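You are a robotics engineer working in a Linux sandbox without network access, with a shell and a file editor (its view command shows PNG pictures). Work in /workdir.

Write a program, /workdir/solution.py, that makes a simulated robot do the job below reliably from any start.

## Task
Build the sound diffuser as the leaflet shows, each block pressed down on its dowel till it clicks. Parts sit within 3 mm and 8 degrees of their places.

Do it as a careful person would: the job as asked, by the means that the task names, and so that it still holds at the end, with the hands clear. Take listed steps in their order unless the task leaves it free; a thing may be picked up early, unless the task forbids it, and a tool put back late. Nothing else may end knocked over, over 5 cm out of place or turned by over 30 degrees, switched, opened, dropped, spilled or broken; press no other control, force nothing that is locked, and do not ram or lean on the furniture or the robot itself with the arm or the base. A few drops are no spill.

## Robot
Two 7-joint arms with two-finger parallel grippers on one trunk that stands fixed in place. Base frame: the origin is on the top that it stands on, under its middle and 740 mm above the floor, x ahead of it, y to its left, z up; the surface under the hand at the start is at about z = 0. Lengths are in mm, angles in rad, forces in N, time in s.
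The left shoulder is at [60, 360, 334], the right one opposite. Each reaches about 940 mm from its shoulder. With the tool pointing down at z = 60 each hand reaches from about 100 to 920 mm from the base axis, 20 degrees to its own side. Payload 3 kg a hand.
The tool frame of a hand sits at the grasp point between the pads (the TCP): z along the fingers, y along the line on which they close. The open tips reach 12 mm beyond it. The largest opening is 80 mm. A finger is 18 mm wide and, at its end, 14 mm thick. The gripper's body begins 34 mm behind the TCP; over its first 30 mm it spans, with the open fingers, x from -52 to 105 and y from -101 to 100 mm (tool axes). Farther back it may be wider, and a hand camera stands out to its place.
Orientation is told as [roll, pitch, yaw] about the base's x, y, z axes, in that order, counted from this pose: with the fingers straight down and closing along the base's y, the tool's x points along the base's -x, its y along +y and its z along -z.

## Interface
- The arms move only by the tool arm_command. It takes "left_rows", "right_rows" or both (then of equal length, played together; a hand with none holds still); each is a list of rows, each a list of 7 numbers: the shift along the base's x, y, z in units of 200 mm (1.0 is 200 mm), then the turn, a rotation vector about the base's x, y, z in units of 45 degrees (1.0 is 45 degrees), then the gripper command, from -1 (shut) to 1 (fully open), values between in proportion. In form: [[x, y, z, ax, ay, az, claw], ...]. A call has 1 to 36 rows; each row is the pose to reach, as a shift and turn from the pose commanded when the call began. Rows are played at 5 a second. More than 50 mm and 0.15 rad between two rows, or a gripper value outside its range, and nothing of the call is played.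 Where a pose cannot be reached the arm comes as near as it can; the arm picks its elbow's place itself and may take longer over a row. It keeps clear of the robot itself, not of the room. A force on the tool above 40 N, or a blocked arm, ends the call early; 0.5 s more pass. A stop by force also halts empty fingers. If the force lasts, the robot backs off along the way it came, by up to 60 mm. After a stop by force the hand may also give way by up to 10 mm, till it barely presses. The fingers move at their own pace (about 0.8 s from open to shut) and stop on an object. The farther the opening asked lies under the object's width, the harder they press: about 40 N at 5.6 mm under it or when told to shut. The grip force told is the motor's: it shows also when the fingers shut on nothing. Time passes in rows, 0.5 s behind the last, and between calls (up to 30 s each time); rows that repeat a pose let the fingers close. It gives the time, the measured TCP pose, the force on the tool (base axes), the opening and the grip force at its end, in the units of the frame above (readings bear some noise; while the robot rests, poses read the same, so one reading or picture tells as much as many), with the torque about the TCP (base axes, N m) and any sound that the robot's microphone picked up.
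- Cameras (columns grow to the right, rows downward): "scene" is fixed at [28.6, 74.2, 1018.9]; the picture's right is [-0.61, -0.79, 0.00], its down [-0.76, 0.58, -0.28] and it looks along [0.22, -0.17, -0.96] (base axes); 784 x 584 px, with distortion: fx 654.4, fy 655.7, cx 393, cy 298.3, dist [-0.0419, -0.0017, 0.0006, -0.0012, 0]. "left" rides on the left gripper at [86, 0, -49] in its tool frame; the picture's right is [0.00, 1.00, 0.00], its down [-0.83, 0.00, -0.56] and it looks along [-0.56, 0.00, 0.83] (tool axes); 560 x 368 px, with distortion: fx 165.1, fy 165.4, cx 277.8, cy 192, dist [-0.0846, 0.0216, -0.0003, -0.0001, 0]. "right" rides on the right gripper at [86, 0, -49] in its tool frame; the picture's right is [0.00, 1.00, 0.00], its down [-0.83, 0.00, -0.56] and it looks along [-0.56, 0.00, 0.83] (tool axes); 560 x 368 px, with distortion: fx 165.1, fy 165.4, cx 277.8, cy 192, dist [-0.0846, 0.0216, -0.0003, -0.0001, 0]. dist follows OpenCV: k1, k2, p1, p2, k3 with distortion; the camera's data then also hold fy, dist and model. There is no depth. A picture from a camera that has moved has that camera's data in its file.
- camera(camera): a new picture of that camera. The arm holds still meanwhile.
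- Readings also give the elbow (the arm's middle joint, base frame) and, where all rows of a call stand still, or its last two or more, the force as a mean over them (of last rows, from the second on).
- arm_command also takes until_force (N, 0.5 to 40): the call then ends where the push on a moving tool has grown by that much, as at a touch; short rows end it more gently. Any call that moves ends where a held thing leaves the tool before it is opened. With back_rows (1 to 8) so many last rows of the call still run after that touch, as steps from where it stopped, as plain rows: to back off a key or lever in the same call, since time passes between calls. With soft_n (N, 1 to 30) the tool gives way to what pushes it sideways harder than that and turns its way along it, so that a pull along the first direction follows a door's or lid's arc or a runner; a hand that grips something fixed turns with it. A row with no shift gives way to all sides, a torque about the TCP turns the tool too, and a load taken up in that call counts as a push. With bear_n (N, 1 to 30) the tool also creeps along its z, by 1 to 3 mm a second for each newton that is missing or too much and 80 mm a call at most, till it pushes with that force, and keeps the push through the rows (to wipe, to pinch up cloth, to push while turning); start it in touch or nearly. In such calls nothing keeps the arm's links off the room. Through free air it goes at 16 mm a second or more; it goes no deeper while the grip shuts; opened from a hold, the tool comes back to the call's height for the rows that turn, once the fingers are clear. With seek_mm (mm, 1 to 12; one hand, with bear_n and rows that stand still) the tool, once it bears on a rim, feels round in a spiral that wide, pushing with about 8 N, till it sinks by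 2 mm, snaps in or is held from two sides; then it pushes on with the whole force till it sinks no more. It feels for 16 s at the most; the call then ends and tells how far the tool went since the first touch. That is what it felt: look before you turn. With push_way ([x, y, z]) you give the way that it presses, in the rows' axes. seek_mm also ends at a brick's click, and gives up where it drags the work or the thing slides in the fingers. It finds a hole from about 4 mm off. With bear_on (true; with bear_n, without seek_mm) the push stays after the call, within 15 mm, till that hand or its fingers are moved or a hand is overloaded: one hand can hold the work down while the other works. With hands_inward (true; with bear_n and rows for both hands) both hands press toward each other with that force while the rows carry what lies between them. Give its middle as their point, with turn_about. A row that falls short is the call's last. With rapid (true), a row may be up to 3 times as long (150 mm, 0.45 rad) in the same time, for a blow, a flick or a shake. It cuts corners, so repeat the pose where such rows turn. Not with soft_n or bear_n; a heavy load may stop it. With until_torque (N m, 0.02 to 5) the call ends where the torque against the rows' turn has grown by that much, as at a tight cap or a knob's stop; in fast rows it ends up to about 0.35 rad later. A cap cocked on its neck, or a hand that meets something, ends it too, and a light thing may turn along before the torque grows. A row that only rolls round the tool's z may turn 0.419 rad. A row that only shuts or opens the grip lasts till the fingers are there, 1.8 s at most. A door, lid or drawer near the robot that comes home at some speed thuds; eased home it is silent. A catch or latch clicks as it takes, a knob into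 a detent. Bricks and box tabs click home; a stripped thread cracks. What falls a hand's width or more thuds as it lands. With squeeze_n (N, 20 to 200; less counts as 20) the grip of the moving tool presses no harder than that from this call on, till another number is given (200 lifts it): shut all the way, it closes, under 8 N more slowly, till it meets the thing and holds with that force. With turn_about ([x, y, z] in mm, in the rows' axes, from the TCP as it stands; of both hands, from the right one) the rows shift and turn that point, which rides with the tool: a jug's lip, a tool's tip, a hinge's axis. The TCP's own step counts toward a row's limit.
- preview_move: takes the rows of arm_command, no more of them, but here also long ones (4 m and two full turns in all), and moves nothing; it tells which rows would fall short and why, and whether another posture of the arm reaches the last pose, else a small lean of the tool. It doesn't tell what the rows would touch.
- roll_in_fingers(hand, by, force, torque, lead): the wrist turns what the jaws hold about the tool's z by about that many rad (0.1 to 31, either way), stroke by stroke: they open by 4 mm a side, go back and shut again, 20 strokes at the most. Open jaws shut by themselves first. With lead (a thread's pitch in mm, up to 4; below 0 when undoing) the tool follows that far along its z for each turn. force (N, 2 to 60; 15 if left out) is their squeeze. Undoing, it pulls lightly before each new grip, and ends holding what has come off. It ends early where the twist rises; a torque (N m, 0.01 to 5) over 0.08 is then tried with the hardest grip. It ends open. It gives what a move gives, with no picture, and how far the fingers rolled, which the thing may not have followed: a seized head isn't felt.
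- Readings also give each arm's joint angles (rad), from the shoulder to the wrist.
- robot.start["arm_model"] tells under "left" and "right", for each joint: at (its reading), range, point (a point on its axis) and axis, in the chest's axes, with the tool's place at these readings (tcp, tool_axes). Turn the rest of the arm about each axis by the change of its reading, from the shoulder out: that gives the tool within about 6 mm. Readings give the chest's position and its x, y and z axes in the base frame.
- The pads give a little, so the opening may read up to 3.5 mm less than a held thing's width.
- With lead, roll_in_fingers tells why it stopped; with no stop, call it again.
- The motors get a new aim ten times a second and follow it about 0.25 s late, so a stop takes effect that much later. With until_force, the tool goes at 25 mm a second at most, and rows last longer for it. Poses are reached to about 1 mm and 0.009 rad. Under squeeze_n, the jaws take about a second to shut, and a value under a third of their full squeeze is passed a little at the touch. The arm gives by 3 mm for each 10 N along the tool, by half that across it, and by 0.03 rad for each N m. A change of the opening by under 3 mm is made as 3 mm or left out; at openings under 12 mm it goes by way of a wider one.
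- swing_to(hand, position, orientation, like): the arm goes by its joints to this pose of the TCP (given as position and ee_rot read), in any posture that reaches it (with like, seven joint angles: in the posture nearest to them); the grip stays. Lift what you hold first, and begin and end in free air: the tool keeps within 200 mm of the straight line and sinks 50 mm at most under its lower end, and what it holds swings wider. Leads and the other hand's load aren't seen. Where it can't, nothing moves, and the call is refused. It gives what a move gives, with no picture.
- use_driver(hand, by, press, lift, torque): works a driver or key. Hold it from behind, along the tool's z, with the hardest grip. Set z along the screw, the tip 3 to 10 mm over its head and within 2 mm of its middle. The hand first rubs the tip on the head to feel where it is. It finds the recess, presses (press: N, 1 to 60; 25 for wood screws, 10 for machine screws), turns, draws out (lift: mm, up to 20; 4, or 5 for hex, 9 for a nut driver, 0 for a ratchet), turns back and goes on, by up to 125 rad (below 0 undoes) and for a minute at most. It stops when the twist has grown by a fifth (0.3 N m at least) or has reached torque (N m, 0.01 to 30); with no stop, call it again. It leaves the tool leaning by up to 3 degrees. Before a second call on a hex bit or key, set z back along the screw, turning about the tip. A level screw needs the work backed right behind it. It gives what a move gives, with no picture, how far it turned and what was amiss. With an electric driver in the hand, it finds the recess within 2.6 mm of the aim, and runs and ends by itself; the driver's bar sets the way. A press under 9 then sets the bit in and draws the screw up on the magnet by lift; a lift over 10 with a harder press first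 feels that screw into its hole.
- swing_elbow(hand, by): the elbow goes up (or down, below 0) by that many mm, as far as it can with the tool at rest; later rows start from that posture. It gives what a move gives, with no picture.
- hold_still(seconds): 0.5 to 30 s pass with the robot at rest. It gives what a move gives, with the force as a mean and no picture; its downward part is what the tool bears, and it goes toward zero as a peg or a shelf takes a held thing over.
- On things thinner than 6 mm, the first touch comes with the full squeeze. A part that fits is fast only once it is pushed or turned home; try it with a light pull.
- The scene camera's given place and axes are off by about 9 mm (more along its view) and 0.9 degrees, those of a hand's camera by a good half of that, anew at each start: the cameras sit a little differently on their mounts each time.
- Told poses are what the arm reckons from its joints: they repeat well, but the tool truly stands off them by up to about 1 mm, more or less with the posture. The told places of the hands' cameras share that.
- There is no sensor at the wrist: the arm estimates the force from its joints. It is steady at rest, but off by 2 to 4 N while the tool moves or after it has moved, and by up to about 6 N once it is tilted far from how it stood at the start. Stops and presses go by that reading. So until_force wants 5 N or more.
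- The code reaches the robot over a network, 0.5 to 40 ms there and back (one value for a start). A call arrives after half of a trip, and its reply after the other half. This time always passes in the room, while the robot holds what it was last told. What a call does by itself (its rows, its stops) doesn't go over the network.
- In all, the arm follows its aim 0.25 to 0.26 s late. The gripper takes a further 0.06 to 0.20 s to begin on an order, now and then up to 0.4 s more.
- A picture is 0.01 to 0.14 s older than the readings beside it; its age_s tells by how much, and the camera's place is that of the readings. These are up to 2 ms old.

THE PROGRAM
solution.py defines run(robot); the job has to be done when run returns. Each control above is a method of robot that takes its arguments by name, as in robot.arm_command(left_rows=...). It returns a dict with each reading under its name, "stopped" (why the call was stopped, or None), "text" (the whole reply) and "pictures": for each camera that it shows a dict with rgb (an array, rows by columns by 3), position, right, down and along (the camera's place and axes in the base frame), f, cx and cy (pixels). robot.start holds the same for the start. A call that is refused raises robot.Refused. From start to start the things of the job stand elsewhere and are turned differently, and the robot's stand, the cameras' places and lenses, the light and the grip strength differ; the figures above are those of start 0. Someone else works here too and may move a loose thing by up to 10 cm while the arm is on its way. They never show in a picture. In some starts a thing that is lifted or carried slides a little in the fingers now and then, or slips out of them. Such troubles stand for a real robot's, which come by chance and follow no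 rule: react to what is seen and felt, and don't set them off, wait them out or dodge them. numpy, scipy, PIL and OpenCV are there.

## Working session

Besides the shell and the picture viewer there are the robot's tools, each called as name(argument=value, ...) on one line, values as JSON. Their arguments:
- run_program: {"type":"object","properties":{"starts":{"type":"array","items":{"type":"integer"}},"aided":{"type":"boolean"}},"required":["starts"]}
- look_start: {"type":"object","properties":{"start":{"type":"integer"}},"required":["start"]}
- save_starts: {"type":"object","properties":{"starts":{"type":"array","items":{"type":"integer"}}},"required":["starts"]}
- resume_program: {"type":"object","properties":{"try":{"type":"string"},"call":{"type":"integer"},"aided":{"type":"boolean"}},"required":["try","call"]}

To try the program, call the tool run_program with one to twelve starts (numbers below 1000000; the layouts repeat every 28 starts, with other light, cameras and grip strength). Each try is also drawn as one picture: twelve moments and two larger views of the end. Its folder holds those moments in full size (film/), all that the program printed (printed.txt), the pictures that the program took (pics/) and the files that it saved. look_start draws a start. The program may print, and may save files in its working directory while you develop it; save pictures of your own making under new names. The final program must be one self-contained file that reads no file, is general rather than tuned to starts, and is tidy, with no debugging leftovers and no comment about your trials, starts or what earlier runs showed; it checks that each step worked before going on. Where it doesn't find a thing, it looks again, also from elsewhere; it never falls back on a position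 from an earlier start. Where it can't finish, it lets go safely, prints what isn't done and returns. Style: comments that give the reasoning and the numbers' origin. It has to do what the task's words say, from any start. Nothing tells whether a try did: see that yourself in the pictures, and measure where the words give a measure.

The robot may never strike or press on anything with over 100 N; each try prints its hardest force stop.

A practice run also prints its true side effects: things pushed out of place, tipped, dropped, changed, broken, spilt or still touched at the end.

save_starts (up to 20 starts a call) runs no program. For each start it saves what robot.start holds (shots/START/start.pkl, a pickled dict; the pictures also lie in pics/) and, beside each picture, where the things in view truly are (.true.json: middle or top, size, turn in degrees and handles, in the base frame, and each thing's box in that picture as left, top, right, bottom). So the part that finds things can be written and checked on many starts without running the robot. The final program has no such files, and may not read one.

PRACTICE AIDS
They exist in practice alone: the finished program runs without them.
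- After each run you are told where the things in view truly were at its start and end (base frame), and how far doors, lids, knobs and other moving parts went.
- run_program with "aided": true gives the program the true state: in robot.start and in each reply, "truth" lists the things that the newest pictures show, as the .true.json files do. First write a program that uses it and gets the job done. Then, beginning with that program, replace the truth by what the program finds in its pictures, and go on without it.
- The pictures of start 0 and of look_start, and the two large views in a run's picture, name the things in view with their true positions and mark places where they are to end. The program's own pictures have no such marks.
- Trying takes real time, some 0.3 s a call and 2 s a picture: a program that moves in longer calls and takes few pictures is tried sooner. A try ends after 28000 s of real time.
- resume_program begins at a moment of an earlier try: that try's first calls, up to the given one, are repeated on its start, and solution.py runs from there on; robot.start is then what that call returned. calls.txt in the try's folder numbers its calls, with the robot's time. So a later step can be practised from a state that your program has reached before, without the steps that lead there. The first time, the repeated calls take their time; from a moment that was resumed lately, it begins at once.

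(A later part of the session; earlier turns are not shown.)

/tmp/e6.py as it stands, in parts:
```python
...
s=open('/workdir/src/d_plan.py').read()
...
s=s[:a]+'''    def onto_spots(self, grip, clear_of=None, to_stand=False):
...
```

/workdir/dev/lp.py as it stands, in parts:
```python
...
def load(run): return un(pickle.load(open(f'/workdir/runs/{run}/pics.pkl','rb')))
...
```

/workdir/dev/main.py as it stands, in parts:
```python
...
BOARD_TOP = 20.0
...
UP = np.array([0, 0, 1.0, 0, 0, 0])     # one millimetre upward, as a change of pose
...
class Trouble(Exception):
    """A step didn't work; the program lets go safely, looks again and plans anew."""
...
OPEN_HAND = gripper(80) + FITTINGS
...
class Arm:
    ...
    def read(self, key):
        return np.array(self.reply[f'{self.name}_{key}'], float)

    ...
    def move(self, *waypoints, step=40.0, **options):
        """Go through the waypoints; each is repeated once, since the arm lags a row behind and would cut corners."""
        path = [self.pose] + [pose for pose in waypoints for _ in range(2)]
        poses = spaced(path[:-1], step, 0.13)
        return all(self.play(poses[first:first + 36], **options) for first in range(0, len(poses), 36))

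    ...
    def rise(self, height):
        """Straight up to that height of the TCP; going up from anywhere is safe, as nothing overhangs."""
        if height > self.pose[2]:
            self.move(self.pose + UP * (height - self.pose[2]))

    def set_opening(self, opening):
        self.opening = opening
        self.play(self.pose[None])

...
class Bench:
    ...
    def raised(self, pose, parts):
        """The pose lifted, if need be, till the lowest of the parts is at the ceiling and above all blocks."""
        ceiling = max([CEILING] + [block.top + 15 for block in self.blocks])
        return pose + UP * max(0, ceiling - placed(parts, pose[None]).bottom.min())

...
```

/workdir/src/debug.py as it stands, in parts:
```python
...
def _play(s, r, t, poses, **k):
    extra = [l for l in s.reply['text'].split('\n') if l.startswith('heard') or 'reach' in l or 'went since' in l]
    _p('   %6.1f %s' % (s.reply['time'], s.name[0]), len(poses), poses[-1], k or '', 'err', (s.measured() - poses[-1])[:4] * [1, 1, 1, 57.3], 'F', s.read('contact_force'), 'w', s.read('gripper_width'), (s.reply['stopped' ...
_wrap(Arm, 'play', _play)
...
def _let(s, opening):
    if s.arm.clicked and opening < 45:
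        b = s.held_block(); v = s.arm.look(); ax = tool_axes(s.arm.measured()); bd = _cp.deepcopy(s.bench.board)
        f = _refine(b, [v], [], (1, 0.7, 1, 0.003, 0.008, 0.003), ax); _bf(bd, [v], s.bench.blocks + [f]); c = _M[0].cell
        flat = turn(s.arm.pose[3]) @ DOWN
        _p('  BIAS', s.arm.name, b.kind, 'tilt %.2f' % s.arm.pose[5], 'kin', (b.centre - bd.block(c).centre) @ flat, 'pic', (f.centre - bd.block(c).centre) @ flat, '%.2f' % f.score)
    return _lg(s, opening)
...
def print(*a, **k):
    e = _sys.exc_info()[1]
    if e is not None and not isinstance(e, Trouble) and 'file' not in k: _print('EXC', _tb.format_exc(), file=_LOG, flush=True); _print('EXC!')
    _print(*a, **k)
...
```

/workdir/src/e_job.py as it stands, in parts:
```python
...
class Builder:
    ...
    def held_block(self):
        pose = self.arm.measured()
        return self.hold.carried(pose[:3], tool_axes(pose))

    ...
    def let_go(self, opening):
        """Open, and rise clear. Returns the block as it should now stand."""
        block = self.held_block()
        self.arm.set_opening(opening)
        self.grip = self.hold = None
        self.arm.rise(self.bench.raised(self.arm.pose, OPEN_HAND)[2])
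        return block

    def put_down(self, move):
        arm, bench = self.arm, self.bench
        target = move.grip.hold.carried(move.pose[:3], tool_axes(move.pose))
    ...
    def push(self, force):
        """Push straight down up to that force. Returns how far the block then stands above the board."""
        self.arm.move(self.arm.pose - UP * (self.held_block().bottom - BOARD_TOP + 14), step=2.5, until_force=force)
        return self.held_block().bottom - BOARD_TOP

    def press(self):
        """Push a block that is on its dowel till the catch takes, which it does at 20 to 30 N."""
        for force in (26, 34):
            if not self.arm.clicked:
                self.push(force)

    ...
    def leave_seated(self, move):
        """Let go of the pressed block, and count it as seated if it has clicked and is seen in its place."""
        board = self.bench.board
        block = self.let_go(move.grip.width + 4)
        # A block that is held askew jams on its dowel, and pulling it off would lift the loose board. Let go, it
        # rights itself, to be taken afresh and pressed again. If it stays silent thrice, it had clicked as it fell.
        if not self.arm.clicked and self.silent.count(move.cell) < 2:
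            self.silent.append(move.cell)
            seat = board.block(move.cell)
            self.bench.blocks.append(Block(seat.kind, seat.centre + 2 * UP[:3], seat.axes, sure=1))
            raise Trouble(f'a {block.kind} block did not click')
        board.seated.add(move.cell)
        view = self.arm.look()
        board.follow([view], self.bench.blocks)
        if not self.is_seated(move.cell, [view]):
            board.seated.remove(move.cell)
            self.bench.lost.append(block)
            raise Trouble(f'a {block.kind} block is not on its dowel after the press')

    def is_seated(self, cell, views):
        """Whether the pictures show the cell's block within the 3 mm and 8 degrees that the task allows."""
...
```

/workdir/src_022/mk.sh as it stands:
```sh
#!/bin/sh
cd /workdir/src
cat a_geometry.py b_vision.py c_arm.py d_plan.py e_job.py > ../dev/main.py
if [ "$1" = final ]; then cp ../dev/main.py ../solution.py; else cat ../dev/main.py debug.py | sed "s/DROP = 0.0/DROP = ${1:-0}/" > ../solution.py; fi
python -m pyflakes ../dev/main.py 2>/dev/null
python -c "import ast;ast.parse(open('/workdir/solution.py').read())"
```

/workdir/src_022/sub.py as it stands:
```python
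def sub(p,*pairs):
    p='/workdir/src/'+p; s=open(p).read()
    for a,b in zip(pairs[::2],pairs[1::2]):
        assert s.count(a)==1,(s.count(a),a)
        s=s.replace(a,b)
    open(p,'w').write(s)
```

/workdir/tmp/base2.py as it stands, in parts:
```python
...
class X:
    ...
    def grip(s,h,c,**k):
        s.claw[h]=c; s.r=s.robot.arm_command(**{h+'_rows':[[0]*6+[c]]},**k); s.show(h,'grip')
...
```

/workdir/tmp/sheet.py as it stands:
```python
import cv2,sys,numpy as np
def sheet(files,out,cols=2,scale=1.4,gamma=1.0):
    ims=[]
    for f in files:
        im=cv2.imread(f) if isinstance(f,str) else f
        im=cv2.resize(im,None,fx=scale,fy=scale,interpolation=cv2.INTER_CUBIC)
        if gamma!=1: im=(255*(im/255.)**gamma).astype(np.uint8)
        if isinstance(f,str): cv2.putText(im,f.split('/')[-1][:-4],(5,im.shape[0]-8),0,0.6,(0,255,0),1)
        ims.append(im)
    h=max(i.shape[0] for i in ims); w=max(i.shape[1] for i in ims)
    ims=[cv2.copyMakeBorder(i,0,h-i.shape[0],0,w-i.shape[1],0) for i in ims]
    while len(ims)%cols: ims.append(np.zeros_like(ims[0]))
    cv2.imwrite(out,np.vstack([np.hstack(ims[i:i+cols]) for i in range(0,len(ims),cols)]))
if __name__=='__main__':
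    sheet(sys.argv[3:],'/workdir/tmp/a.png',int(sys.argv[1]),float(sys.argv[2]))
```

View /workdir/tmp/a.png

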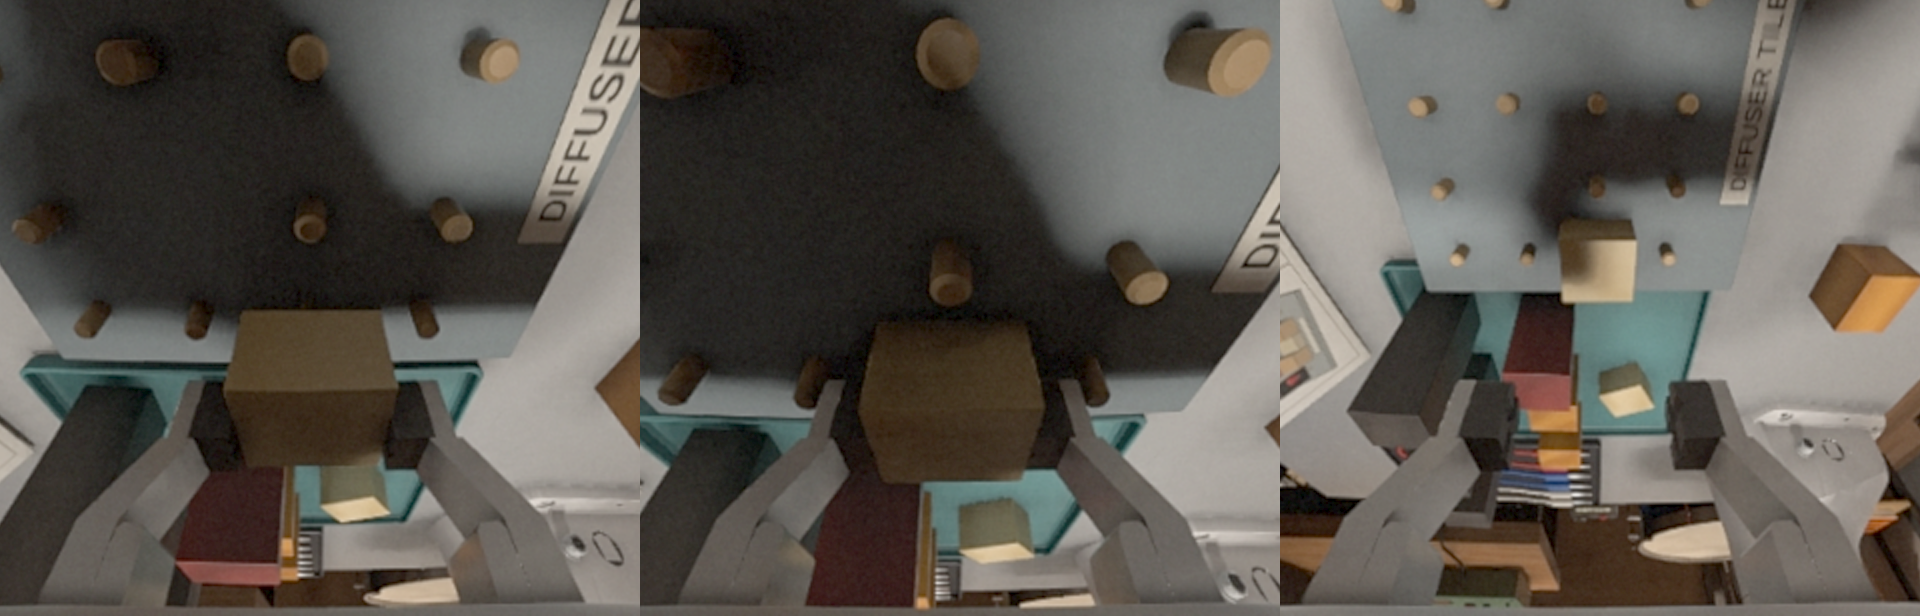

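```bash
cd /workdir/src; python - <<'E'
from sub import sub
sub('e_job.py',
"""        self.arm.move(self.arm.pose - UP * (self.held_block().bottom - BOARD_TOP + 14), step=2.5, until_force=force)
""",
"""        # The arm gives 14 mm at the force limit. At 6 mm/s the force grows by only 5 N while the stop takes effect.
        self.arm.move(self.arm.pose - UP * (self.held_block().bottom - BOARD_TOP + 14), step=1.2, until_force=force)
""",
'''        """Push a block that is on its dowel till the catch takes, which it does at 20 to 30 N."""
        for force in (26, 34):
''',
'''        """Push a block that is on its dowel till it clicks; no harder than need be, as the pads slide from 30 N on."""
        for force in (19, 24, 29, 35):
''',
"""        self.arm.set_opening(opening)
        self.grip = self.hold = None
        self.arm.rise(self.bench.raised(self.arm.pose, OPEN_HAND)[2])
""",
"""        self.arm.set_opening(opening)
        if self.arm.read('gripper_width') < self.grip.width + 1:    # so small a change may be left out
            self.arm.set_opening(opening + 2)
        self.grip = self.hold = None
        self.arm.move(self.arm.pose + 16 * UP, step=3)      # gently, till the pads are past the block
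        self.arm.rise(self.bench.raised(self.arm.pose, OPEN_HAND)[2])
""",
"""        block = self.let_go(move.grip.width + 4)
        # A block that is held askew""",
"""        # The least opening there is: at 42 mm the fingers' backs would spread against the dowels on both sides.
        block = self.let_go(float(self.arm.read('gripper_width')) + 3.2)
        # A block that is held askew""",
"""        if not self.is_seated(move.cell, [view]):
            board.seated.remove(move.cell)
            self.bench.lost.append(block)
            raise Trouble(f'a {block.kind} block is not on its dowel after the press')
""",
"""        if not self.is_seated(move.cell, [view]):
            if not self.arm.clicked:    # with a click it is fast, and it is the board that has to be found
                board.seated.remove(move.cell)
                self.bench.lost.append(block)
            raise Trouble(f'a {block.kind} block is not seen in its place after the press')
""")
sub('debug.py', "if s.arm.clicked and opening < 45:", "if s.arm.clicked and opening < 42.5:")
E
./mk.sh; grep -h "w 4[0-2]" ../runs/023_start5[78]/trace.txt | grep -o "w 4.*" | sort | uniq -c; grep -h "snap" ../runs/02[23]*/trace.txt | grep -o " w [0-9.]*" | sort | uniq -c
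```

```text
      1 w 41.4  ['heard: pop']
      2 w 41.5  
      1 w 41.5  ['heard: snap']
     21 w 41.6  
     14 w 41.7  
     21 w 41.8  
     10 w 42.2  
     16 w 42.4  
      6 w 42.5  
      1  w 37.0
      1  w 37.1
     15  w 37.2
      5  w 37.3
     64  w 37.4
     28  w 37.5
     58  w 37.6
     53  w 37.7
     28  w 37.8
      1  w 41.5
```

run_program(starts=[51,43,59,60], aided=true)

```text
start 51: the program ran to its end; ended at 1586 s after 735 calls; force stops 0; side effects: none; picture: runs/024_start51/film.png
truly, at the start (base frame, mm): diffuser backboard middle [263.0, -52.0, 17.0], turned -91.0 degrees; pale wooden block middle [224.0, 213.0, 17.0], turned 114.0 degrees; pale wooden block middle [210.0, -250.0, 17.0], turned -87.0 degrees; pale wooden block middle [122.0, 151.0, 13.0], turned -173.0 degrees; pale wooden block middle [210.0, -325.0, 17.0], turned -88.0 degrees; honey wooden block middle [210.0, -400.0, 29.0], turned -89.0 degrees; honey wooden block middle [64.0, 93.0, 19.0], turned -94.0 degrees; honey wooden block middle [285.0, -250.0, 29.0], turned -86.0 degrees; honey wooden block middle [285.0, 270.0, 29.0], turned -92.0 degrees; honey wooden block middle [285.0, 195.0, 29.0], turned -92.0 degrees; red wooden block middle [285.0, -325.0, 42.0], turned -86.0 degrees; red wooden block middle [285.0, 120.0, 42.0], turned -93.0 degrees; red wooden block middle [285.0, -400.0, 42.0], turned -89.0 degrees; red wooden block middle [360.0, -250.0, 42.0], turned -88.0 degrees; dark wooden block middle [360.0, 270.0, 54.0], turned -94.0 degrees; dark wooden block middle [360.0, -325.0, 54.0], turned -87.0 degrees
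truly, at the end (base frame, mm): diffuser backboard middle [264.0, -44.0, 17.0], turned -91.0 degrees; pale wooden block middle [330.0, -45.0, 33.0], turned 179.0 degrees; pale wooden block middle [289.0, -123.0, 33.0], turned -91.0 degrees; pale wooden block middle [253.0, 34.0, 33.0], turned 179.0 degrees; pale wooden block middle [213.0, -43.0, 33.0], turned -1.0 degrees; honey wooden block middle [212.0, -82.0, 45.0], turned -1.0 degrees; honey wooden block middle [331.0, 33.0, 45.0], turned 0.0 degrees; honey wooden block middle [328.0, -123.0, 45.0], turned -91.0 degrees; honey wooden block middle [213.0, -4.0, 45.0], turned -91.0 degrees; honey wooden block middle [291.0, -45.0, 45.0], turned -91.0 degrees; red wooden block middle [252.0, -5.0, 58.0], turned -1.0 degrees; red wooden block middle [292.0, 33.0, 58.0], turned -91.0 degrees; red wooden block middle [250.0, -122.0, 58.0], turned -1.0 degrees; red wooden block middle [329.0, -84.0, 58.0], turned -91.0 degrees; dark wooden block middle [214.0, 35.0, 70.0], turned -91.0 degrees; dark wooden block middle [290.0, -84.0, 70.0], turned -91.0 degrees
a red block is no longer where it was; looking again
Done: every block has clicked onto its dowel.

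start 43: the program ran to its end; ended at 982 s after 364 calls; force stops 0; side effects: none; picture: runs/024_start43/film.png
truly, at the start (base frame, mm): diffuser backboard middle [274.0, -65.0, 17.0], turned -90.0 degrees; pale wooden block middle [216.0, 213.0, 17.0], turned -73.0 degrees; pale wooden block middle [210.0, -250.0, 17.0], turned -87.0 degrees; pale wooden block middle [131.0, 167.0, 13.0], turned -171.0 degrees; pale wooden block middle [210.0, -325.0, 17.0], turned -88.0 degrees; honey wooden block middle [210.0, -400.0, 29.0], turned -89.0 degrees; honey wooden block middle [107.0, 85.0, 19.0], turned -127.0 degrees; honey wooden block middle [285.0, -250.0, 29.0], turned -86.0 degrees; honey wooden block middle [269.0, 268.0, 29.0], turned -80.0 degrees; honey wooden block middle [285.0, 195.0, 29.0], turned -80.0 degrees; red wooden block middle [285.0, -325.0, 42.0], turned -86.0 degrees; red wooden block middle [301.0, 122.0, 42.0], turned -81.0 degrees; red wooden block middle [285.0, -400.0, 42.0], turned -89.0 degrees; red wooden block middle [360.0, -250.0, 42.0], turned -88.0 degrees; dark wooden block middle [343.0, 284.0, 54.0], turned -82.0 degrees; dark wooden block middle [360.0, -325.0, 54.0], turned -87.0 degrees
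truly, at the end (base frame, mm): diffuser backboard middle [275.0, -64.0, 17.0], turned -90.0 degrees; pale wooden block middle [263.0, 14.0, 33.0], turned -180.0 degrees; pale wooden block middle [302.0, -142.0, 33.0], turned -90.0 degrees; pale wooden block middle [97.0, 245.0, 13.0], turned 158.0 degrees; pale wooden block middle [224.0, -64.0, 33.0], turned -90.0 degrees; honey wooden block middle [210.0, -400.0, 29.0], turned -89.0 degrees; honey wooden block middle [107.0, 85.0, 19.0], turned -127.0 degrees; honey wooden block middle [285.0, -250.0, 29.0], turned -86.0 degrees; honey wooden block middle [269.0, 268.0, 29.0], turned -80.0 degrees; honey wooden block middle [285.0, 195.0, 29.0], turned -80.0 degrees; red wooden block middle [465.0, 196.0, 38.0], turned -90.0 degrees; red wooden block middle [301.0, 122.0, 42.0], turned -81.0 degrees; red wooden block middle [285.0, -400.0, 42.0], turned -89.0 degrees; red wooden block middle [360.0, -250.0, 42.0], turned -88.0 degrees; dark wooden block middle [343.0, 284.0, 54.0], turned -82.0 degrees; dark wooden block middle [360.0, -325.0, 54.0], turned -87.0 degrees
a block slipped out of the fingers; looking again
no pale block can be taken; looking again
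no pale block can be taken; looking again
no pale block can be taken; looking again
no pale block can be taken; looking again
no pale block can be taken; looking again
no pale block can be taken; looking again
no pale block can be taken; looking again
no pale block can be taken; looking again
no pale block can be taken; looking again
no pale block can be taken; looking again
no pale block can be taken; looking again
no pale block can be taken; looking again
Stopping: the pale blocks could not all be put on.
Not done: honey block in row 1, column 1, dark block in row 1, column 2, pale block in row 1, column 3, red block in row 1, column 4, honey block in row 1, column 5, red block in row 2, column 1, honey block in row 2, column 3, dark block in row 2, column 4, red block in row 3, column 2, dark block in row 3, column 3, red block in row 3, column 5, dark block in row 4, column 1, honey block in row 4, column 2, honey block in row 4, column 4, dark block in row 4, column 5

start 59: the program ran to its end; ended at 1405 s after 722 calls; force stops 0; side effects: none; picture: runs/024_start59/film.png
truly, at the start (base frame, mm): diffuser backboard middle [269.0, -75.0, 17.0], turned -87.0 degrees; pale wooden block middle [210.0, -250.0, 17.0], turned -87.0 degrees; pale wooden block middle [210.0, -325.0, 17.0], turned -88.0 degrees; honey wooden block middle [210.0, -400.0, 29.0], turned -89.0 degrees; honey wooden block middle [285.0, -250.0, 29.0], turned -86.0 degrees; honey wooden block middle [285.0, 270.0, 29.0], turned -92.0 degrees; honey wooden block middle [285.0, 195.0, 29.0], turned -92.0 degrees; red wooden block middle [285.0, -325.0, 42.0], turned -86.0 degrees; red wooden block middle [285.0, 120.0, 42.0], turned -93.0 degrees; red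 wooden block middle [285.0, -400.0, 42.0], turned -89.0 degrees; red wooden block middle [360.0, -250.0, 42.0], turned -88.0 degrees; dark wooden block middle [360.0, 270.0, 54.0], turned -94.0 degrees; dark wooden block middle [360.0, -325.0, 54.0], turned -87.0 degrees; dark wooden block middle [360.0, 195.0, 54.0], turned -90.0 degrees; dark wooden block middle [360.0, 120.0, 54.0], turned -93.0 degrees; dark wooden block middle [360.0, -400.0, 54.0], turned -86.0 degrees
truly, at the end (base frame, mm): diffuser backboard middle [266.0, -71.0, 17.0], turned -88.0 degrees; pale wooden block middle [251.0, 7.0, 33.0], turned -178.0 degrees; pale wooden block middle [296.0, -148.0, 33.0], turned -88.0 degrees; pale wooden block middle [332.0, -68.0, 33.0], turned -178.0 degrees; pale wooden block middle [215.0, -72.0, 33.0], turned -88.0 degrees; honey wooden block middle [293.0, -70.0, 45.0], turned 92.0 degrees; honey wooden block middle [335.0, -146.0, 45.0], turned -88.0 degrees; honey wooden block middle [216.0, -111.0, 45.0], turned -88.0 degrees; honey wooden block middle [329.0, 10.0, 45.0], turned 2.0 degrees; honey wooden block middle [214.0, -33.0, 45.0], turned -88.0 degrees; red wooden block middle [253.0, -32.0, 58.0], turned 2.0 degrees; red wooden block middle [290.0, 8.0, 58.0], turned -88.0 degrees; red wooden block middle [257.0, -149.0, 58.0], turned 2.0 degrees; red wooden block middle [333.0, -107.0, 58.0], turned -88.0 degrees; dark wooden block middle [212.0, 6.0, 70.0], turned -88.0 degrees; dark wooden block middle [294.0, -109.0, 70.0], turned -88.0 degrees
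a block slipped out of the fingers; looking again
Done: every block has clicked onto its dowel.

start 60: the program ran to its end; ended at 1450 s after 715 calls; force stops 0; side effects: none; picture: runs/024_start60/film.png
truly, at the start (base frame, mm): diffuser backboard middle [277.0, -76.0, 17.0], turned -89.0 degrees; pale wooden block middle [213.0, 204.0, 17.0], turned -163.0 degrees; pale wooden block middle [210.0, -250.0, 17.0], turned -87.0 degrees; pale wooden block middle [116.0, 196.0, 13.0], turned 28.0 degrees; pale wooden block middle [210.0, -325.0, 17.0], turned -88.0 degrees; honey wooden block middle [210.0, -400.0, 29.0], turned -89.0 degrees; honey wooden block middle [285.0, -250.0, 29.0], turned -86.0 degrees; honey wooden block middle [289.0, 271.0, 29.0], turned -90.0 degrees; honey wooden block middle [291.0, 196.0, 29.0], turned -90.0 degrees; red wooden block middle [285.0, -325.0, 42.0], turned -86.0 degrees; red wooden block middle [294.0, 121.0, 42.0], turned -92.0 degrees; red wooden block middle [285.0, -400.0, 42.0], turned -89.0 degrees; red wooden block middle [360.0, -250.0, 42.0], turned -88.0 degrees; dark wooden block middle [364.0, 274.0, 54.0], turned -92.0 degrees; dark wooden block middle [360.0, -325.0, 54.0], turned -87.0 degrees; dark wooden block middle [366.0, 199.0, 54.0], turned -88.0 degrees
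truly, at the end (base frame, mm): diffuser backboard middle [276.0, -78.0, 17.0], turned -89.0 degrees; pale wooden block middle [262.0, 0.0, 33.0], turned 91.0 degrees; pale wooden block middle [304.0, -155.0, 33.0], turned -89.0 degrees; pale wooden block middle [225.0, -79.0, 33.0], turned 1.0 degrees; pale wooden block middle [342.0, -76.0, 33.0], turned -179.0 degrees; honey wooden block middle [224.0, -40.0, 45.0], turned -89.0 degrees; honey wooden block middle [343.0, -154.0, 45.0], turned 1.0 degrees; honey wooden block middle [340.0, 2.0, 45.0], turned 1.0 degrees; honey wooden block middle [303.0, -77.0, 45.0], turned -89.0 degrees; red wooden block middle [263.0, -39.0, 58.0], turned 1.0 degrees; red wooden block middle [301.0, 1.0, 58.0], turned -89.0 degrees; red wooden block middle [265.0, -156.0, 58.0], turned 1.0 degrees; red wooden block middle [342.0, -115.0, 58.0], turned -89.0 degrees; dark wooden block middle [223.0, -1.0, 70.0], turned -89.0 degrees; dark wooden block middle [303.0, -116.0, 70.0], turned -89.0 degrees; dark wooden block middle [341.0, -38.0, 70.0], turned -89.0 degrees
a pale block is no longer where it was; looking again
Done: every block has clicked onto its dowel.
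```

```bash
cd /workdir; grep -c "heard: pop" runs/0*/trace.txt | grep -v ":0"; grep -n -B9 -A8 "heard: pop" runs/023_start5[78]/trace.txt | sed 's/  */ /g;s/runs.023_//;s/.trace.txt//' | cut -c1-190; grep -B3 -A3 "w 41.5  .'heard: snap" runs/023_start5[78]/trace.txt | sed 's/  */ /g;s/runs.023_//;s/.trace.txt//' | cut -c1-190;  n=$(grep -n "TROUBLE" runs/024_start43/trace.txt | head -1 | cut -d: -f1); sed -n "$((n-3)),$((n+85))p" runs/024_start43/trace.txt | grep -v "follow\|pic \| err " | sed 's/  */ /g' | cut -c1-400
```

```text
runs/020_start22/trace.txt:1
runs/021_start25/trace.txt:1
runs/022_start42/trace.txt:1
runs/022_start48/trace.txt:1
runs/022_start51/trace.txt:1
runs/023_start51/trace.txt:1
runs/023_start57/trace.txt:1
runs/024_start60/trace.txt:1
start57-97- hold [ 0.62 0.48 11.97] pitch 0.41 score 0.85
start57-98- search 15 [273.47 -73.14 3.09] 0.54 0.1s
start57-99- board [273.47 -73.14 3.09] True 0.1s
start57-100- 179.0 r 1 [257.18 5.33 63.48 1.63 -0. -0.01] err [ 0.22 -0.53 -0.38 -0.12] F [0.7 1.5 0.3] w 37.4 
start57-101- 181.5 r 10 [257.18 5.33 40.48 1.63 -0. -0.01] {'until_force': 12} err [ 0.32 0.27 5.72 -0.12] F [0.4 0.2 5.2] w 37.4 row 10 (right): the force on the tool changed by as much as 
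start57-102- 183.5 r 7 [257.21 5.26 30.56 1.62 -0. -0.01] {'until_force': 26} err [-0.31 0.74 10.64 -0.1 ] F [ 1.3 2. -1.6] w 37.4 row 7 (right): the force on the tool changed by as much as 
start57-103- pic 26 _let
start57-104- search 15 [273.34 -73.34 3.11] 0.60 0.1s
start57-105- BIAS right pale tilt -0.01 kin [-1.61 0.06 3.28] pic [-1.12 -0.08 3.3 ] 0.21
start57:106: 184.6 r 1 [257.21 5.26 41.17 1.62 -0. -0.01] err [-0.31 0.84 0.03 0.3 ] F [1.4 1.4 1.6] w 41.4 ['heard: pop']
start57-107- 186.0 r 3 [257.21 5.26 147.08 1.62 -0. -0.01] err [-0.41 -0.26 0.32 0.18] F [ 0. 0.3 -0.2] w 41.5 ['heard: snap']
start57-108- pic 27 leave_seated
start57-109- search 15 [272.84 -73.98 3.07] 0.55 0.1s
start57-110- board [272.84 -73.98 3.07] True 0.1s
start57-111- seated 10 True 0.83
start57-112-MOVE right pale [117.75 173.91 13.79] [122.31 166.15 26.19 2.1 0. -0. ] 46.0 -> 17 [221.9 -85.73 44.9 1.62 0. 0. ] cost 9.7 cpu 44
start57-113- 190.2 r 8 [122.31 166.15 147. 2.1 0. -0. ] err [-0.51 0.65 -0.7 0.29] F [1. 0.5 0.3] w 45.5 
start57-114- pic 28 pick
start57- search 15 [273.34 -73.34 3.11] 0.60 0.1s
start57- BIAS right pale tilt -0.01 kin [-1.61 0.06 3.28] pic [-1.12 -0.08 3.3 ] 0.21
start57- 184.6 r 1 [257.21 5.26 41.17 1.62 -0. -0.01] err [-0.31 0.84 0.03 0.3 ] F [1.4 1.4 1.6] w 41.4 ['heard: pop']
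start57: 186.0 r 3 [257.21 5.26 147.08 1.62 -0. -0.01] err [-0.41 -0.26 0.32 0.18] F [ 0. 0.3 -0.2] w 41.5 ['heard: snap']
start57- pic 27 leave_seated
start57- search 15 [272.84 -73.98 3.07] 0.55 0.1s
start57- board [272.84 -73.98 3.07] True 0.1s
TROUBLE a block slipped out of the fingers
 search 15 [275.8 -64.69 -0.06] 0.63 0.2s
 board [275.8 -64.69 -0.06] True 0.2s
 lost [('pale', array([132., 167., 148.]))]
 tumbled pale pics 35 n 4 [132.29 167.23 147.61] 130 -> [ 98.68 246.09 12.36] tilt 0 lean 0 score 0.80 6s TRUE d [-1.68 -1.09 0.14] tilt 180
 PREVIEW right [[169.8, 136.54, 276.86, 1.57, 0.0, 0.18], [270.0, 136.54, 276.86, 1.57, 0.0, 0.18], [267.15, 295.4, 221.39, 1.05, 0.0, 0.44]] [ 0.67 0.05 0.7 2.13 -0.07 1.14 -0.16] rt: row 3 (row 3: the arm would meet the other arm; short by 30.0 mm and 0.105 rad; no clear posture reaches the last pose from here; it does with the tool turned by [0.244, 0
 swing right [-1.63 0.4 0.06 1.45 0. 1.3 0. ] [-1.59 0.4 0.02 1.45 0.02 1.3 -0.01] None
 swing left [-0.51 -0.46 0. 2.36 0. 1.24 -0.01] [-0.53 -0.46 0.02 2.36 0.01 1.24 -0.01] None
 tumbled pale pics 37 n 6 [ 98.68 246.09 12.36] 45 -> [ 98.33 246.65 11.78] tilt 0 lean 0 score 0.78 6s TRUE d [-1.33 -1.65 0.72] tilt 180
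STOCK [0, 0, 0, 0] 6 19s d(361,-327,51)0.69/3.3 d(359,210,54)0.67/3.7 d(375,137,54)0.59/6.2 d(344,284,54)0.58/2.4 d(361,-400,53)0.55/1.8 r(286,-325,40)0.83/3.7 r(301,121,41)0.75/8.2 r(360,-250,40)0.70/5.4 r(285,-400,40)0.63/1.4 h(286,195,29)0.75/4.8 h(271,268,29)0.73/2.6 h(210,-400,27)0.73/1.5 h(286,-249,29)0.67/3.9 h(107,85,19)L0.66/0.8 p(210,-325,15)0.69/3.5 p(98,246,11)U0.78/6.4
 swing right [ 0.15 -0.4 -1.72 1.79 0. 1.3 0. ] [ 0.15 -0.39 -1.73 1.79 0.02 1.3 -0.01] None
MOVE left red [ 286.1 -325.35 40.92] [ 286.1 -325.35 78.32 -3.08 0. -0. ] 54.0 -> None [464. 196. 74.9 -3.14 0. -0. ] cost 4.4 cpu 131
 hold [ 0.09 0.25 36.48] pitch 0.53 score 0.80
MOVE left pale [ 210.51 -325.69 15.61] [ 211.26 -325.65 27.91 -3.09 0. -0.26] 46.0 -> None [ 104.75 -104. 24.8 -3.14 0. -0.26] cost 11.6 cpu 134
 hold [ 1.68 0.12 10.96] pitch 14.55 score 0.74
```

View /workdir/runs/024_start43/film.png

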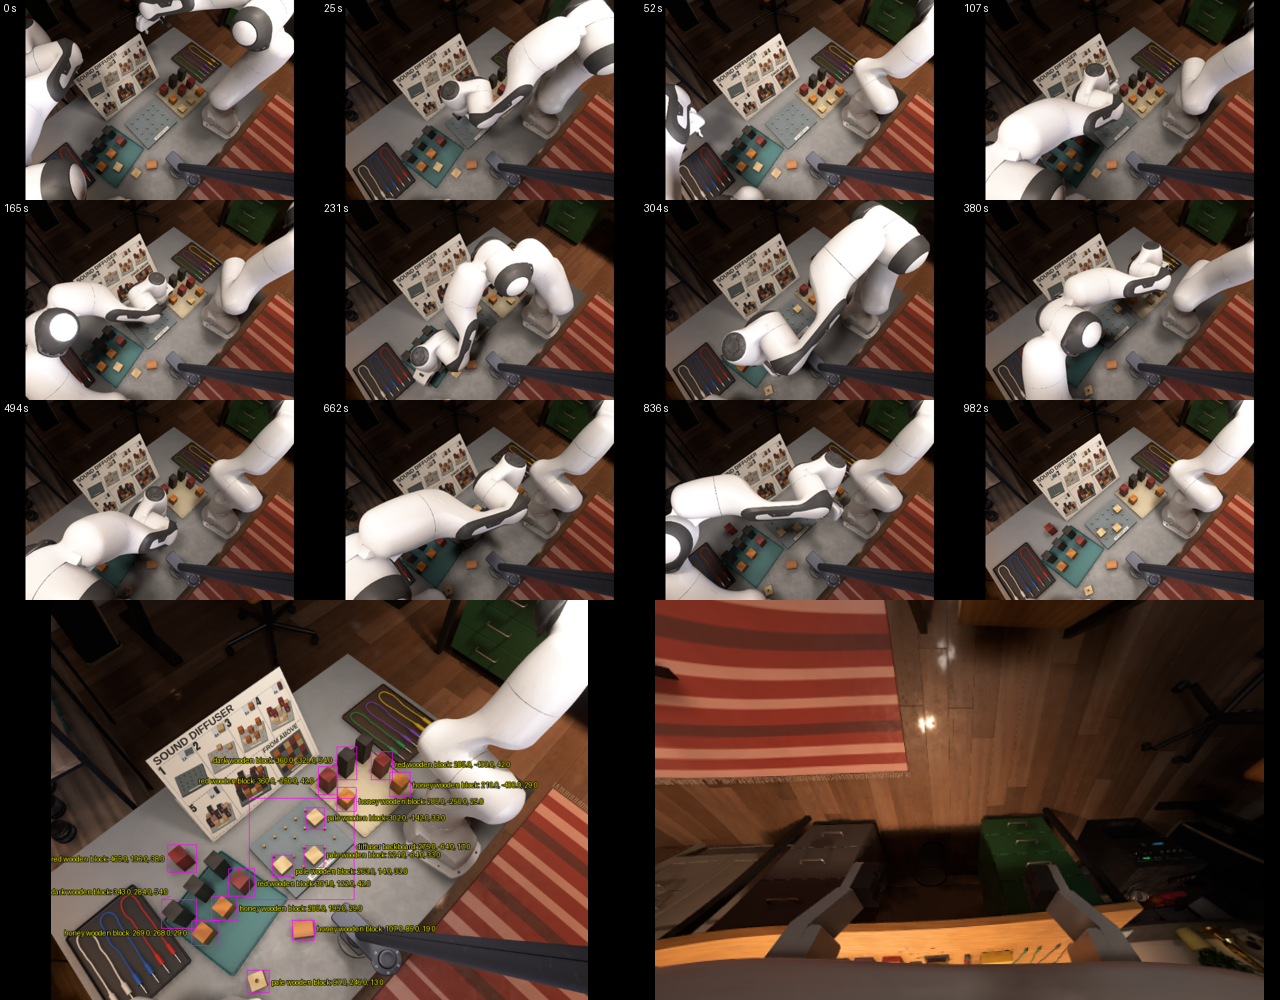

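```bash
cd /workdir; for r in 020_start22 021_start25 022_start42 022_start48 022_start51 023_start51 024_start60; do echo "== $r"; grep -B5 -A5 "heard: pop" runs/$r/trace.txt | grep " err \|TROUBLE\|BIAS\|seated" | sed 's/  */ /g;s/the force on the tool changed by as much as was asked; the//;s/until_force/uf/' | cut -c1-220; done; grep -oh "heard: [a-z, ]*" runs/0*/trace.txt | sort | uniq -c
```

```text
== 020_start22
 1973.2 l 3 [332.26 54.11 73.26 -3.09 -0. -0.01] {'bear_n': 16, 'seek_mm': 3, 'push_way': [0, 0, -1]} err [ 0.04 1.89 -10.76 -0.04] F [-2.1 -2.1 -5.3] w 37.7 row 3 (left): it sank and bears again, or is held from two sid
 BIAS left honey tilt -0.01 kin [0.18 0.7 0.46] pic [ 0.37 0.66 -0.14] 0.81
 1984.5 l 1 [332.3 56. 62.5 -3.09 0.01 -0.01] err [ 0.3 -0.3 1.3 0.06] F [-3.1 -0.4 -1.5] w 41.5 ['heard: pop']
 1985.7 l 3 [332.3 56. 147.62 -3.09 0.01 -0.01] err [-1. -0.6 0.68 0. ] F [-1.8 1.2 -0.8] w 41.5 
 pic 275 leave_seated
 seated 4 True 0.83
== 021_start25
 1172.0 l 10 [211.07 18.12 112.93 -1.65 -0. -0. ] {'uf': 16} err [-0.27 -1.42 14.67 0.01] F [-0.7 -0.7 -1.1] w 37.0 row 7 (left): F 
 1173.5 l 6 [211.07 18.12 113.05 -1.65 -0. -0. ] {'uf': 26} err [-0.37 -1.02 13.75 -0.1 ] F [-2.9 4.6 -1.3] w 37.0 row 4 (left): the force on the tool passed its limit at 40 N (the readings ['heard: snap']
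 BIAS left dark tilt 0.01 kin [-1.42 0.02 0.06] pic [-1.29 -0.18 -0.28] 0.70
 1176.2 l 1 [210.7 17.1 126.8 -1.65 -0.01 0.01] err [-0.5 0.5 -0.4 -0.23] F [-0.7 -1. 0.2] w 42.0 ['heard: pop']
 1177.0 l 1 [210.7 17.1 147.48 -1.65 -0.01 0.01] err [-0.6 0.8 -0.28 -0.23] F [-0.9 -2.2 -1.6] w 42.0 
 pic 181 leave_seated
 seated 15 True 0.72
== 022_start42
 1175.6 l 8 [199.49 18.43 110.27 -1.59 -0. 0. ] {'uf': 12} err [ 0.21 0.37 5.53 -0.02] F [-0.7 -0.7 -1. ] w 37.7 row 8 (left): F 
 1176.8 l 7 [199.49 18.43 100.39 -1.59 -0. 0. ] {'uf': 26} err [ 0.41 0.87 14.01 -0.25] F [-2.1 0.4 -3.4] w 37.7 row 4 (left): the force on the tool passed its limit at 40 N (the readings ['heard: snap']
 BIAS left dark tilt 0.01 kin [-0.88 0.08 -0.12] pic [-1.25 -0.13 -0.71] 0.61
 1178.6 l 1 [199.9 19.3 114.4 -1.59 -0.01 0.01] err [-0.4 0.5 -0.2 0.17] F [2.3 0.7 0.4] w 41.4 ['heard: pop']
 1179.3 l 1 [199.9 19.3 147.42 -1.59 -0.01 0.01] err [ 0.5 -1.1 0.88 0.17] F [2.4 1.1 0.7] w 41.4 
 pic 182 leave_seated
 seated 15 True 0.81
== 022_start48
 983.2 l 8 [231.18 10.03 110.64 -1.66 0. 0. ] {'uf': 12} err [-0.28 -0.23 5.56 -0.31] F [ 0.2 -0.4 0.7] w 37.7 row 7 (left): F 
 984.5 l 7 [231.18 10.03 100.7 -1.66 0. 0. ] {'uf': 26} err [-1.28 0.37 12.7 -0.31] F [ 0.3 -2.5 -6.7] w 37.7 row 4 (left): F ['heard: snap']
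 BIAS left dark tilt 0.00 kin [-1.91 -0.39 1.24] pic [-1.56 -0.2 0.92] 0.51
 986.3 l 1 [231.18 10.03 113.41 -1.66 0. 0. ] err [-1.18 0.27 -0.11 -0.42] F [-0.9 -1.9 1.1] w 41.9 ['heard: pop']
 987.2 l 1 [231.18 10.03 147.05 -1.66 0. 0. ] err [-0.68 -0.13 1.55 -0.31] F [ 0.7 -2.4 -1.9] w 41.9 
 pic 159 leave_seated
 seated 15 True 0.82
== 022_start51
 1361.7 l 1 [ 147.17 -219.95 153.98 -2.46 0.01 -0.26] err [ 0.53 -0.05 0.92 -0.23] F [1.5 0.7 2.6] w 54.0 
 1363.6 l 7 [ 147.42 -220.28 123.33 -2.46 0.01 -0.26] {'uf': 10} err [ 0.18 0.38 0.57 -0.23] F [0. 1.4 2.3] w 54.0 
 1365.6 l 1 [ 147.42 -220.28 123.33 -2.46 0.01 -0.26] err [ 0.28 0.38 0.67 -0.32] F [0.4 1.4 5. ] w 37.8 
 1371.1 l 24 [ 208.45 -131.67 239.51 0.02 0. -0.26] err [-0.15 0.67 -0.51 -0.36] F [-1. -0.5 -0.4] w 37.8 ['heard: pop']
== 023_start51
 322.3 r 21 [128. 172. 54.9 2.09 0. -0. ] {'uf': 10} err [-0.2 0. 86.6 -0.31] F [ 1. -0.5 -3. ] w 37.8 row 6 (right):  
TROUBLE a pale block found no flat place to stand
 323.1 r 1 [127.92 172.08 168.11 2.09 -0. 0. ] err [ 0.08 -0.28 -0.21 -0.28] F [ 0.6 -2.2 -3.4] w 37.4 
 326.9 r 11 [464. 292. 168.11 1.05 0. -0. ] err [0.2 0.5 0.39 0.1 ] F [ 0.4 -1.1 1.1] w 37.4 ['heard: pop']
 329.2 r 23 [464. 292. 54.9 1.05 0. -0. ] {'uf': 10} err [ 1.2 0.2 81.8 0.1] F [ 2.1 -1.3 1.2] w 37.4 row 9 (right):  
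TROUBLE a pale block found no flat place to stand
 330.1 r 1 [464.07 292.18 174.6 1.05 -0. -0. ] err [ 0.43 -0.98 -0.4 0.07] F [1.7 1.1 0.9] w 37.4 
== 024_start60
 1426.1 r 5 [ 226.72 -145.61 108.68 1.59 0. 0.25] {'uf': 12} err [ 0.28 0.31 5.62 -0.04] F [1.1 0.1 2.5] w 37.7 row 5 (right):  
 1427.8 r 13 [ 226.72 -145.61 98.8 1.59 0. 0.25] {'uf': 19} err [-0.22 0.11 14.1 -0.13] F [ 1.4 3.6 -9.1] w 37.7 row 6 (right):  ['heard: snap']
 BIAS right dark tilt 0.25 kin [-0.83 0.07 -0.26] pic [-0.82 0.1 -0.13] 0.85
 1429.4 r 1 [ 226.72 -145.61 112.94 1.59 0. 0.25] err [ 0.08 0.31 0.06 -0.07] F [-0.2 0. 1.9] w 40.7 ['heard: pop']
 1431.2 r 6 [ 226.72 -145.61 128.94 1.59 0. 0.25] err [ 0.08 0.31 0.46 -0.13] F [-0.3 0.9 0.1] w 40.7 
 1431.9 r 1 [ 226.72 -145.61 148.92 1.59 0. 0.25] err [-0.02 0.01 0.38 -0.01] F [0. 0.2 0.4] w 40.7 
 pic 181 leave_seated
      8 heard: pop
    640 heard: snap
      4 heard: thud
```

```bash
cd /workdir/dev; cat > t2.py <<'E'
from lp import *
import json
for run,k0,cell in (('020_start22',275,4),('021_start25',181,15),('022_start42',182,15),('022_start48',159,15),('024_start60',181,19),('023_start57',27,10)):
    P=load(run); bd=P[k0]['board']; c=bd.block(cell).centre; print(run,len(P),c)
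    for k in sorted({k0-1,k0,k0+1,min(k0+3,len(P)-1),len(P)-1}):
        T=[t for t in P[k]['truth'] or [] if 'block' in t['name'] and np.hypot(*(np.array(t['centre'][:2])-c[:2]))<15]
        B=[t for t in P[k]['truth'] or [] if 'backboard' in t['name']]
        print('  ',k,P[k]['by'],[(t['centre'],t['foot_top_z'],t['tilt']) for t in T],[(t['centre'],t['foot_top_z'],t['tilt']) for t in B])
print(T)
E
python t2.py
```

```text
020_start22 392 [332.92  54.56  45.  ]
   274 _let [([335.0, 56.0, 45.0], [20.0, 70.0], 0)] [([264.0, 130.0, 17.0], [0.0, 33.0], 0)]
   275 leave_seated [([335.0, 56.0, 46.0], [21.0, 71.0], 0)] [([264.0, 130.0, 17.0], [0.0, 33.0], 0)]
   276 pick [([335.0, 56.0, 46.0], [21.0, 71.0], 0)] [([264.0, 130.0, 17.0], [0.0, 33.0], 0)]
   278 pick [([335.0, 56.0, 46.0], [21.0, 71.0], 0)] [([264.0, 130.0, 17.0], [0.0, 33.0], 0)]
   391 look_from_any [([335.0, 60.0, 46.0], [21.0, 71.0], 0)] [([263.0, 133.0, 17.0], [0.0, 33.0], 0)]
021_start25 205 [210.83  20.34  70.  ]
   180 _let [([211.0, 21.0, 70.0], [20.0, 120.0], 0)] [([255.0, -61.0, 17.0], [0.0, 33.0], 0)]
   181 leave_seated [([210.0, 23.0, 71.0], [21.0, 121.0], 0)] [([254.0, -59.0, 17.0], [0.0, 33.0], 0)]
   182 pick [([210.0, 23.0, 71.0], [21.0, 121.0], 0)] [([254.0, -59.0, 17.0], [0.0, 33.0], 0)]
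   184 pick [([210.0, 23.0, 71.0], [21.0, 121.0], 0)] [([254.0, -59.0, 17.0], [0.0, 33.0], 0)]
   204 look_from_any [([210.0, 24.0, 71.0], [21.0, 121.0], 0)] [([254.0, -59.0, 17.0], [0.0, 33.0], 0)]
022_start42 206 [199.47  18.26  70.  ]
   181 _let [([200.0, 20.0, 70.0], [20.0, 120.0], 0)] [([249.0, -59.0, 17.0], [0.0, 33.0], 0)]
   182 leave_seated [([199.0, 20.0, 71.0], [21.0, 121.0], 0)] [([248.0, -59.0, 17.0], [0.0, 33.0], 0)]
   183 pick [([199.0, 20.0, 71.0], [21.0, 121.0], 0)] [([248.0, -59.0, 17.0], [0.0, 33.0], 0)]
   185 pick [([199.0, 20.0, 71.0], [21.0, 121.0], 0)] [([248.0, -59.0, 17.0], [0.0, 33.0], 0)]
   205 look_from_any [([199.0, 19.0, 71.0], [21.0, 121.0], 0)] [([248.0, -59.0, 17.0], [0.0, 33.0], 0)]
022_start48 183 [231.06  10.7   70.  ]
   158 _let [([230.0, 13.0, 71.0], [21.0, 121.0], 0)] [([274.0, -69.0, 17.0], [0.0, 34.0], 0)]
   159 leave_seated [([230.0, 13.0, 71.0], [21.0, 121.0], 0)] [([274.0, -69.0, 17.0], [0.0, 33.0], 0)]
   160 pick [([230.0, 13.0, 71.0], [21.0, 121.0], 0)] [([274.0, -69.0, 17.0], [0.0, 33.0], 0)]
   162 pick [([230.0, 13.0, 71.0], [21.0, 121.0], 0)] [([274.0, -69.0, 17.0], [0.0, 33.0], 0)]
   182 look_from_any [([230.0, 14.0, 71.0], [21.0, 121.0], 0)] [([273.0, -68.0, 17.0], [0.0, 33.0], 0)]
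024_start60 184 [ 227.12 -155.5    70.  ]
   180 _let [] [([276.0, -78.0, 17.0], [0.0, 33.0], 0)]
   181 leave_seated [] [([276.0, -78.0, 17.0], [0.0, 33.0], 0)]
   182 look_from_any [] [([276.0, -78.0, 17.0], [0.0, 33.0], 0)]
   183 look_from_any [] [([276.0, -78.0, 17.0], [0.0, 33.0], 0)]
023_start57 196 [256.78   4.07  32.5 ]
   26 _let [([257.0, 4.0, 33.0], [20.0, 45.0], 0)] [([274.0, -73.0, 17.0], [0.0, 33.0], 0)]
   27 leave_seated [([257.0, 4.0, 33.0], [20.0, 45.0], 0)] [([273.0, -74.0, 17.0], [0.0, 33.0], 0)]
   28 pick [([257.0, 4.0, 33.0], [20.0, 45.0], 0)] [([273.0, -74.0, 17.0], [0.0, 33.0], 0)]
   30 pick [([257.0, 4.0, 33.0], [20.0, 45.0], 0)] [([273.0, -74.0, 17.0], [0.0, 33.0], 0)]
   195 look_from_any [([250.0, 4.0, 33.0], [20.0, 45.0], 0)] [([267.0, -74.0, 17.0], [0.0, 33.0], 0)]
[{'name': 'pale wooden block', 'centre': [250.0, 4.0, 33.0], 'size': [38.0, 38.0, 25.0], 'yaw': -86.0, 'tilt': 0, 'foot_top_z': [20.0, 45.0]}]
```

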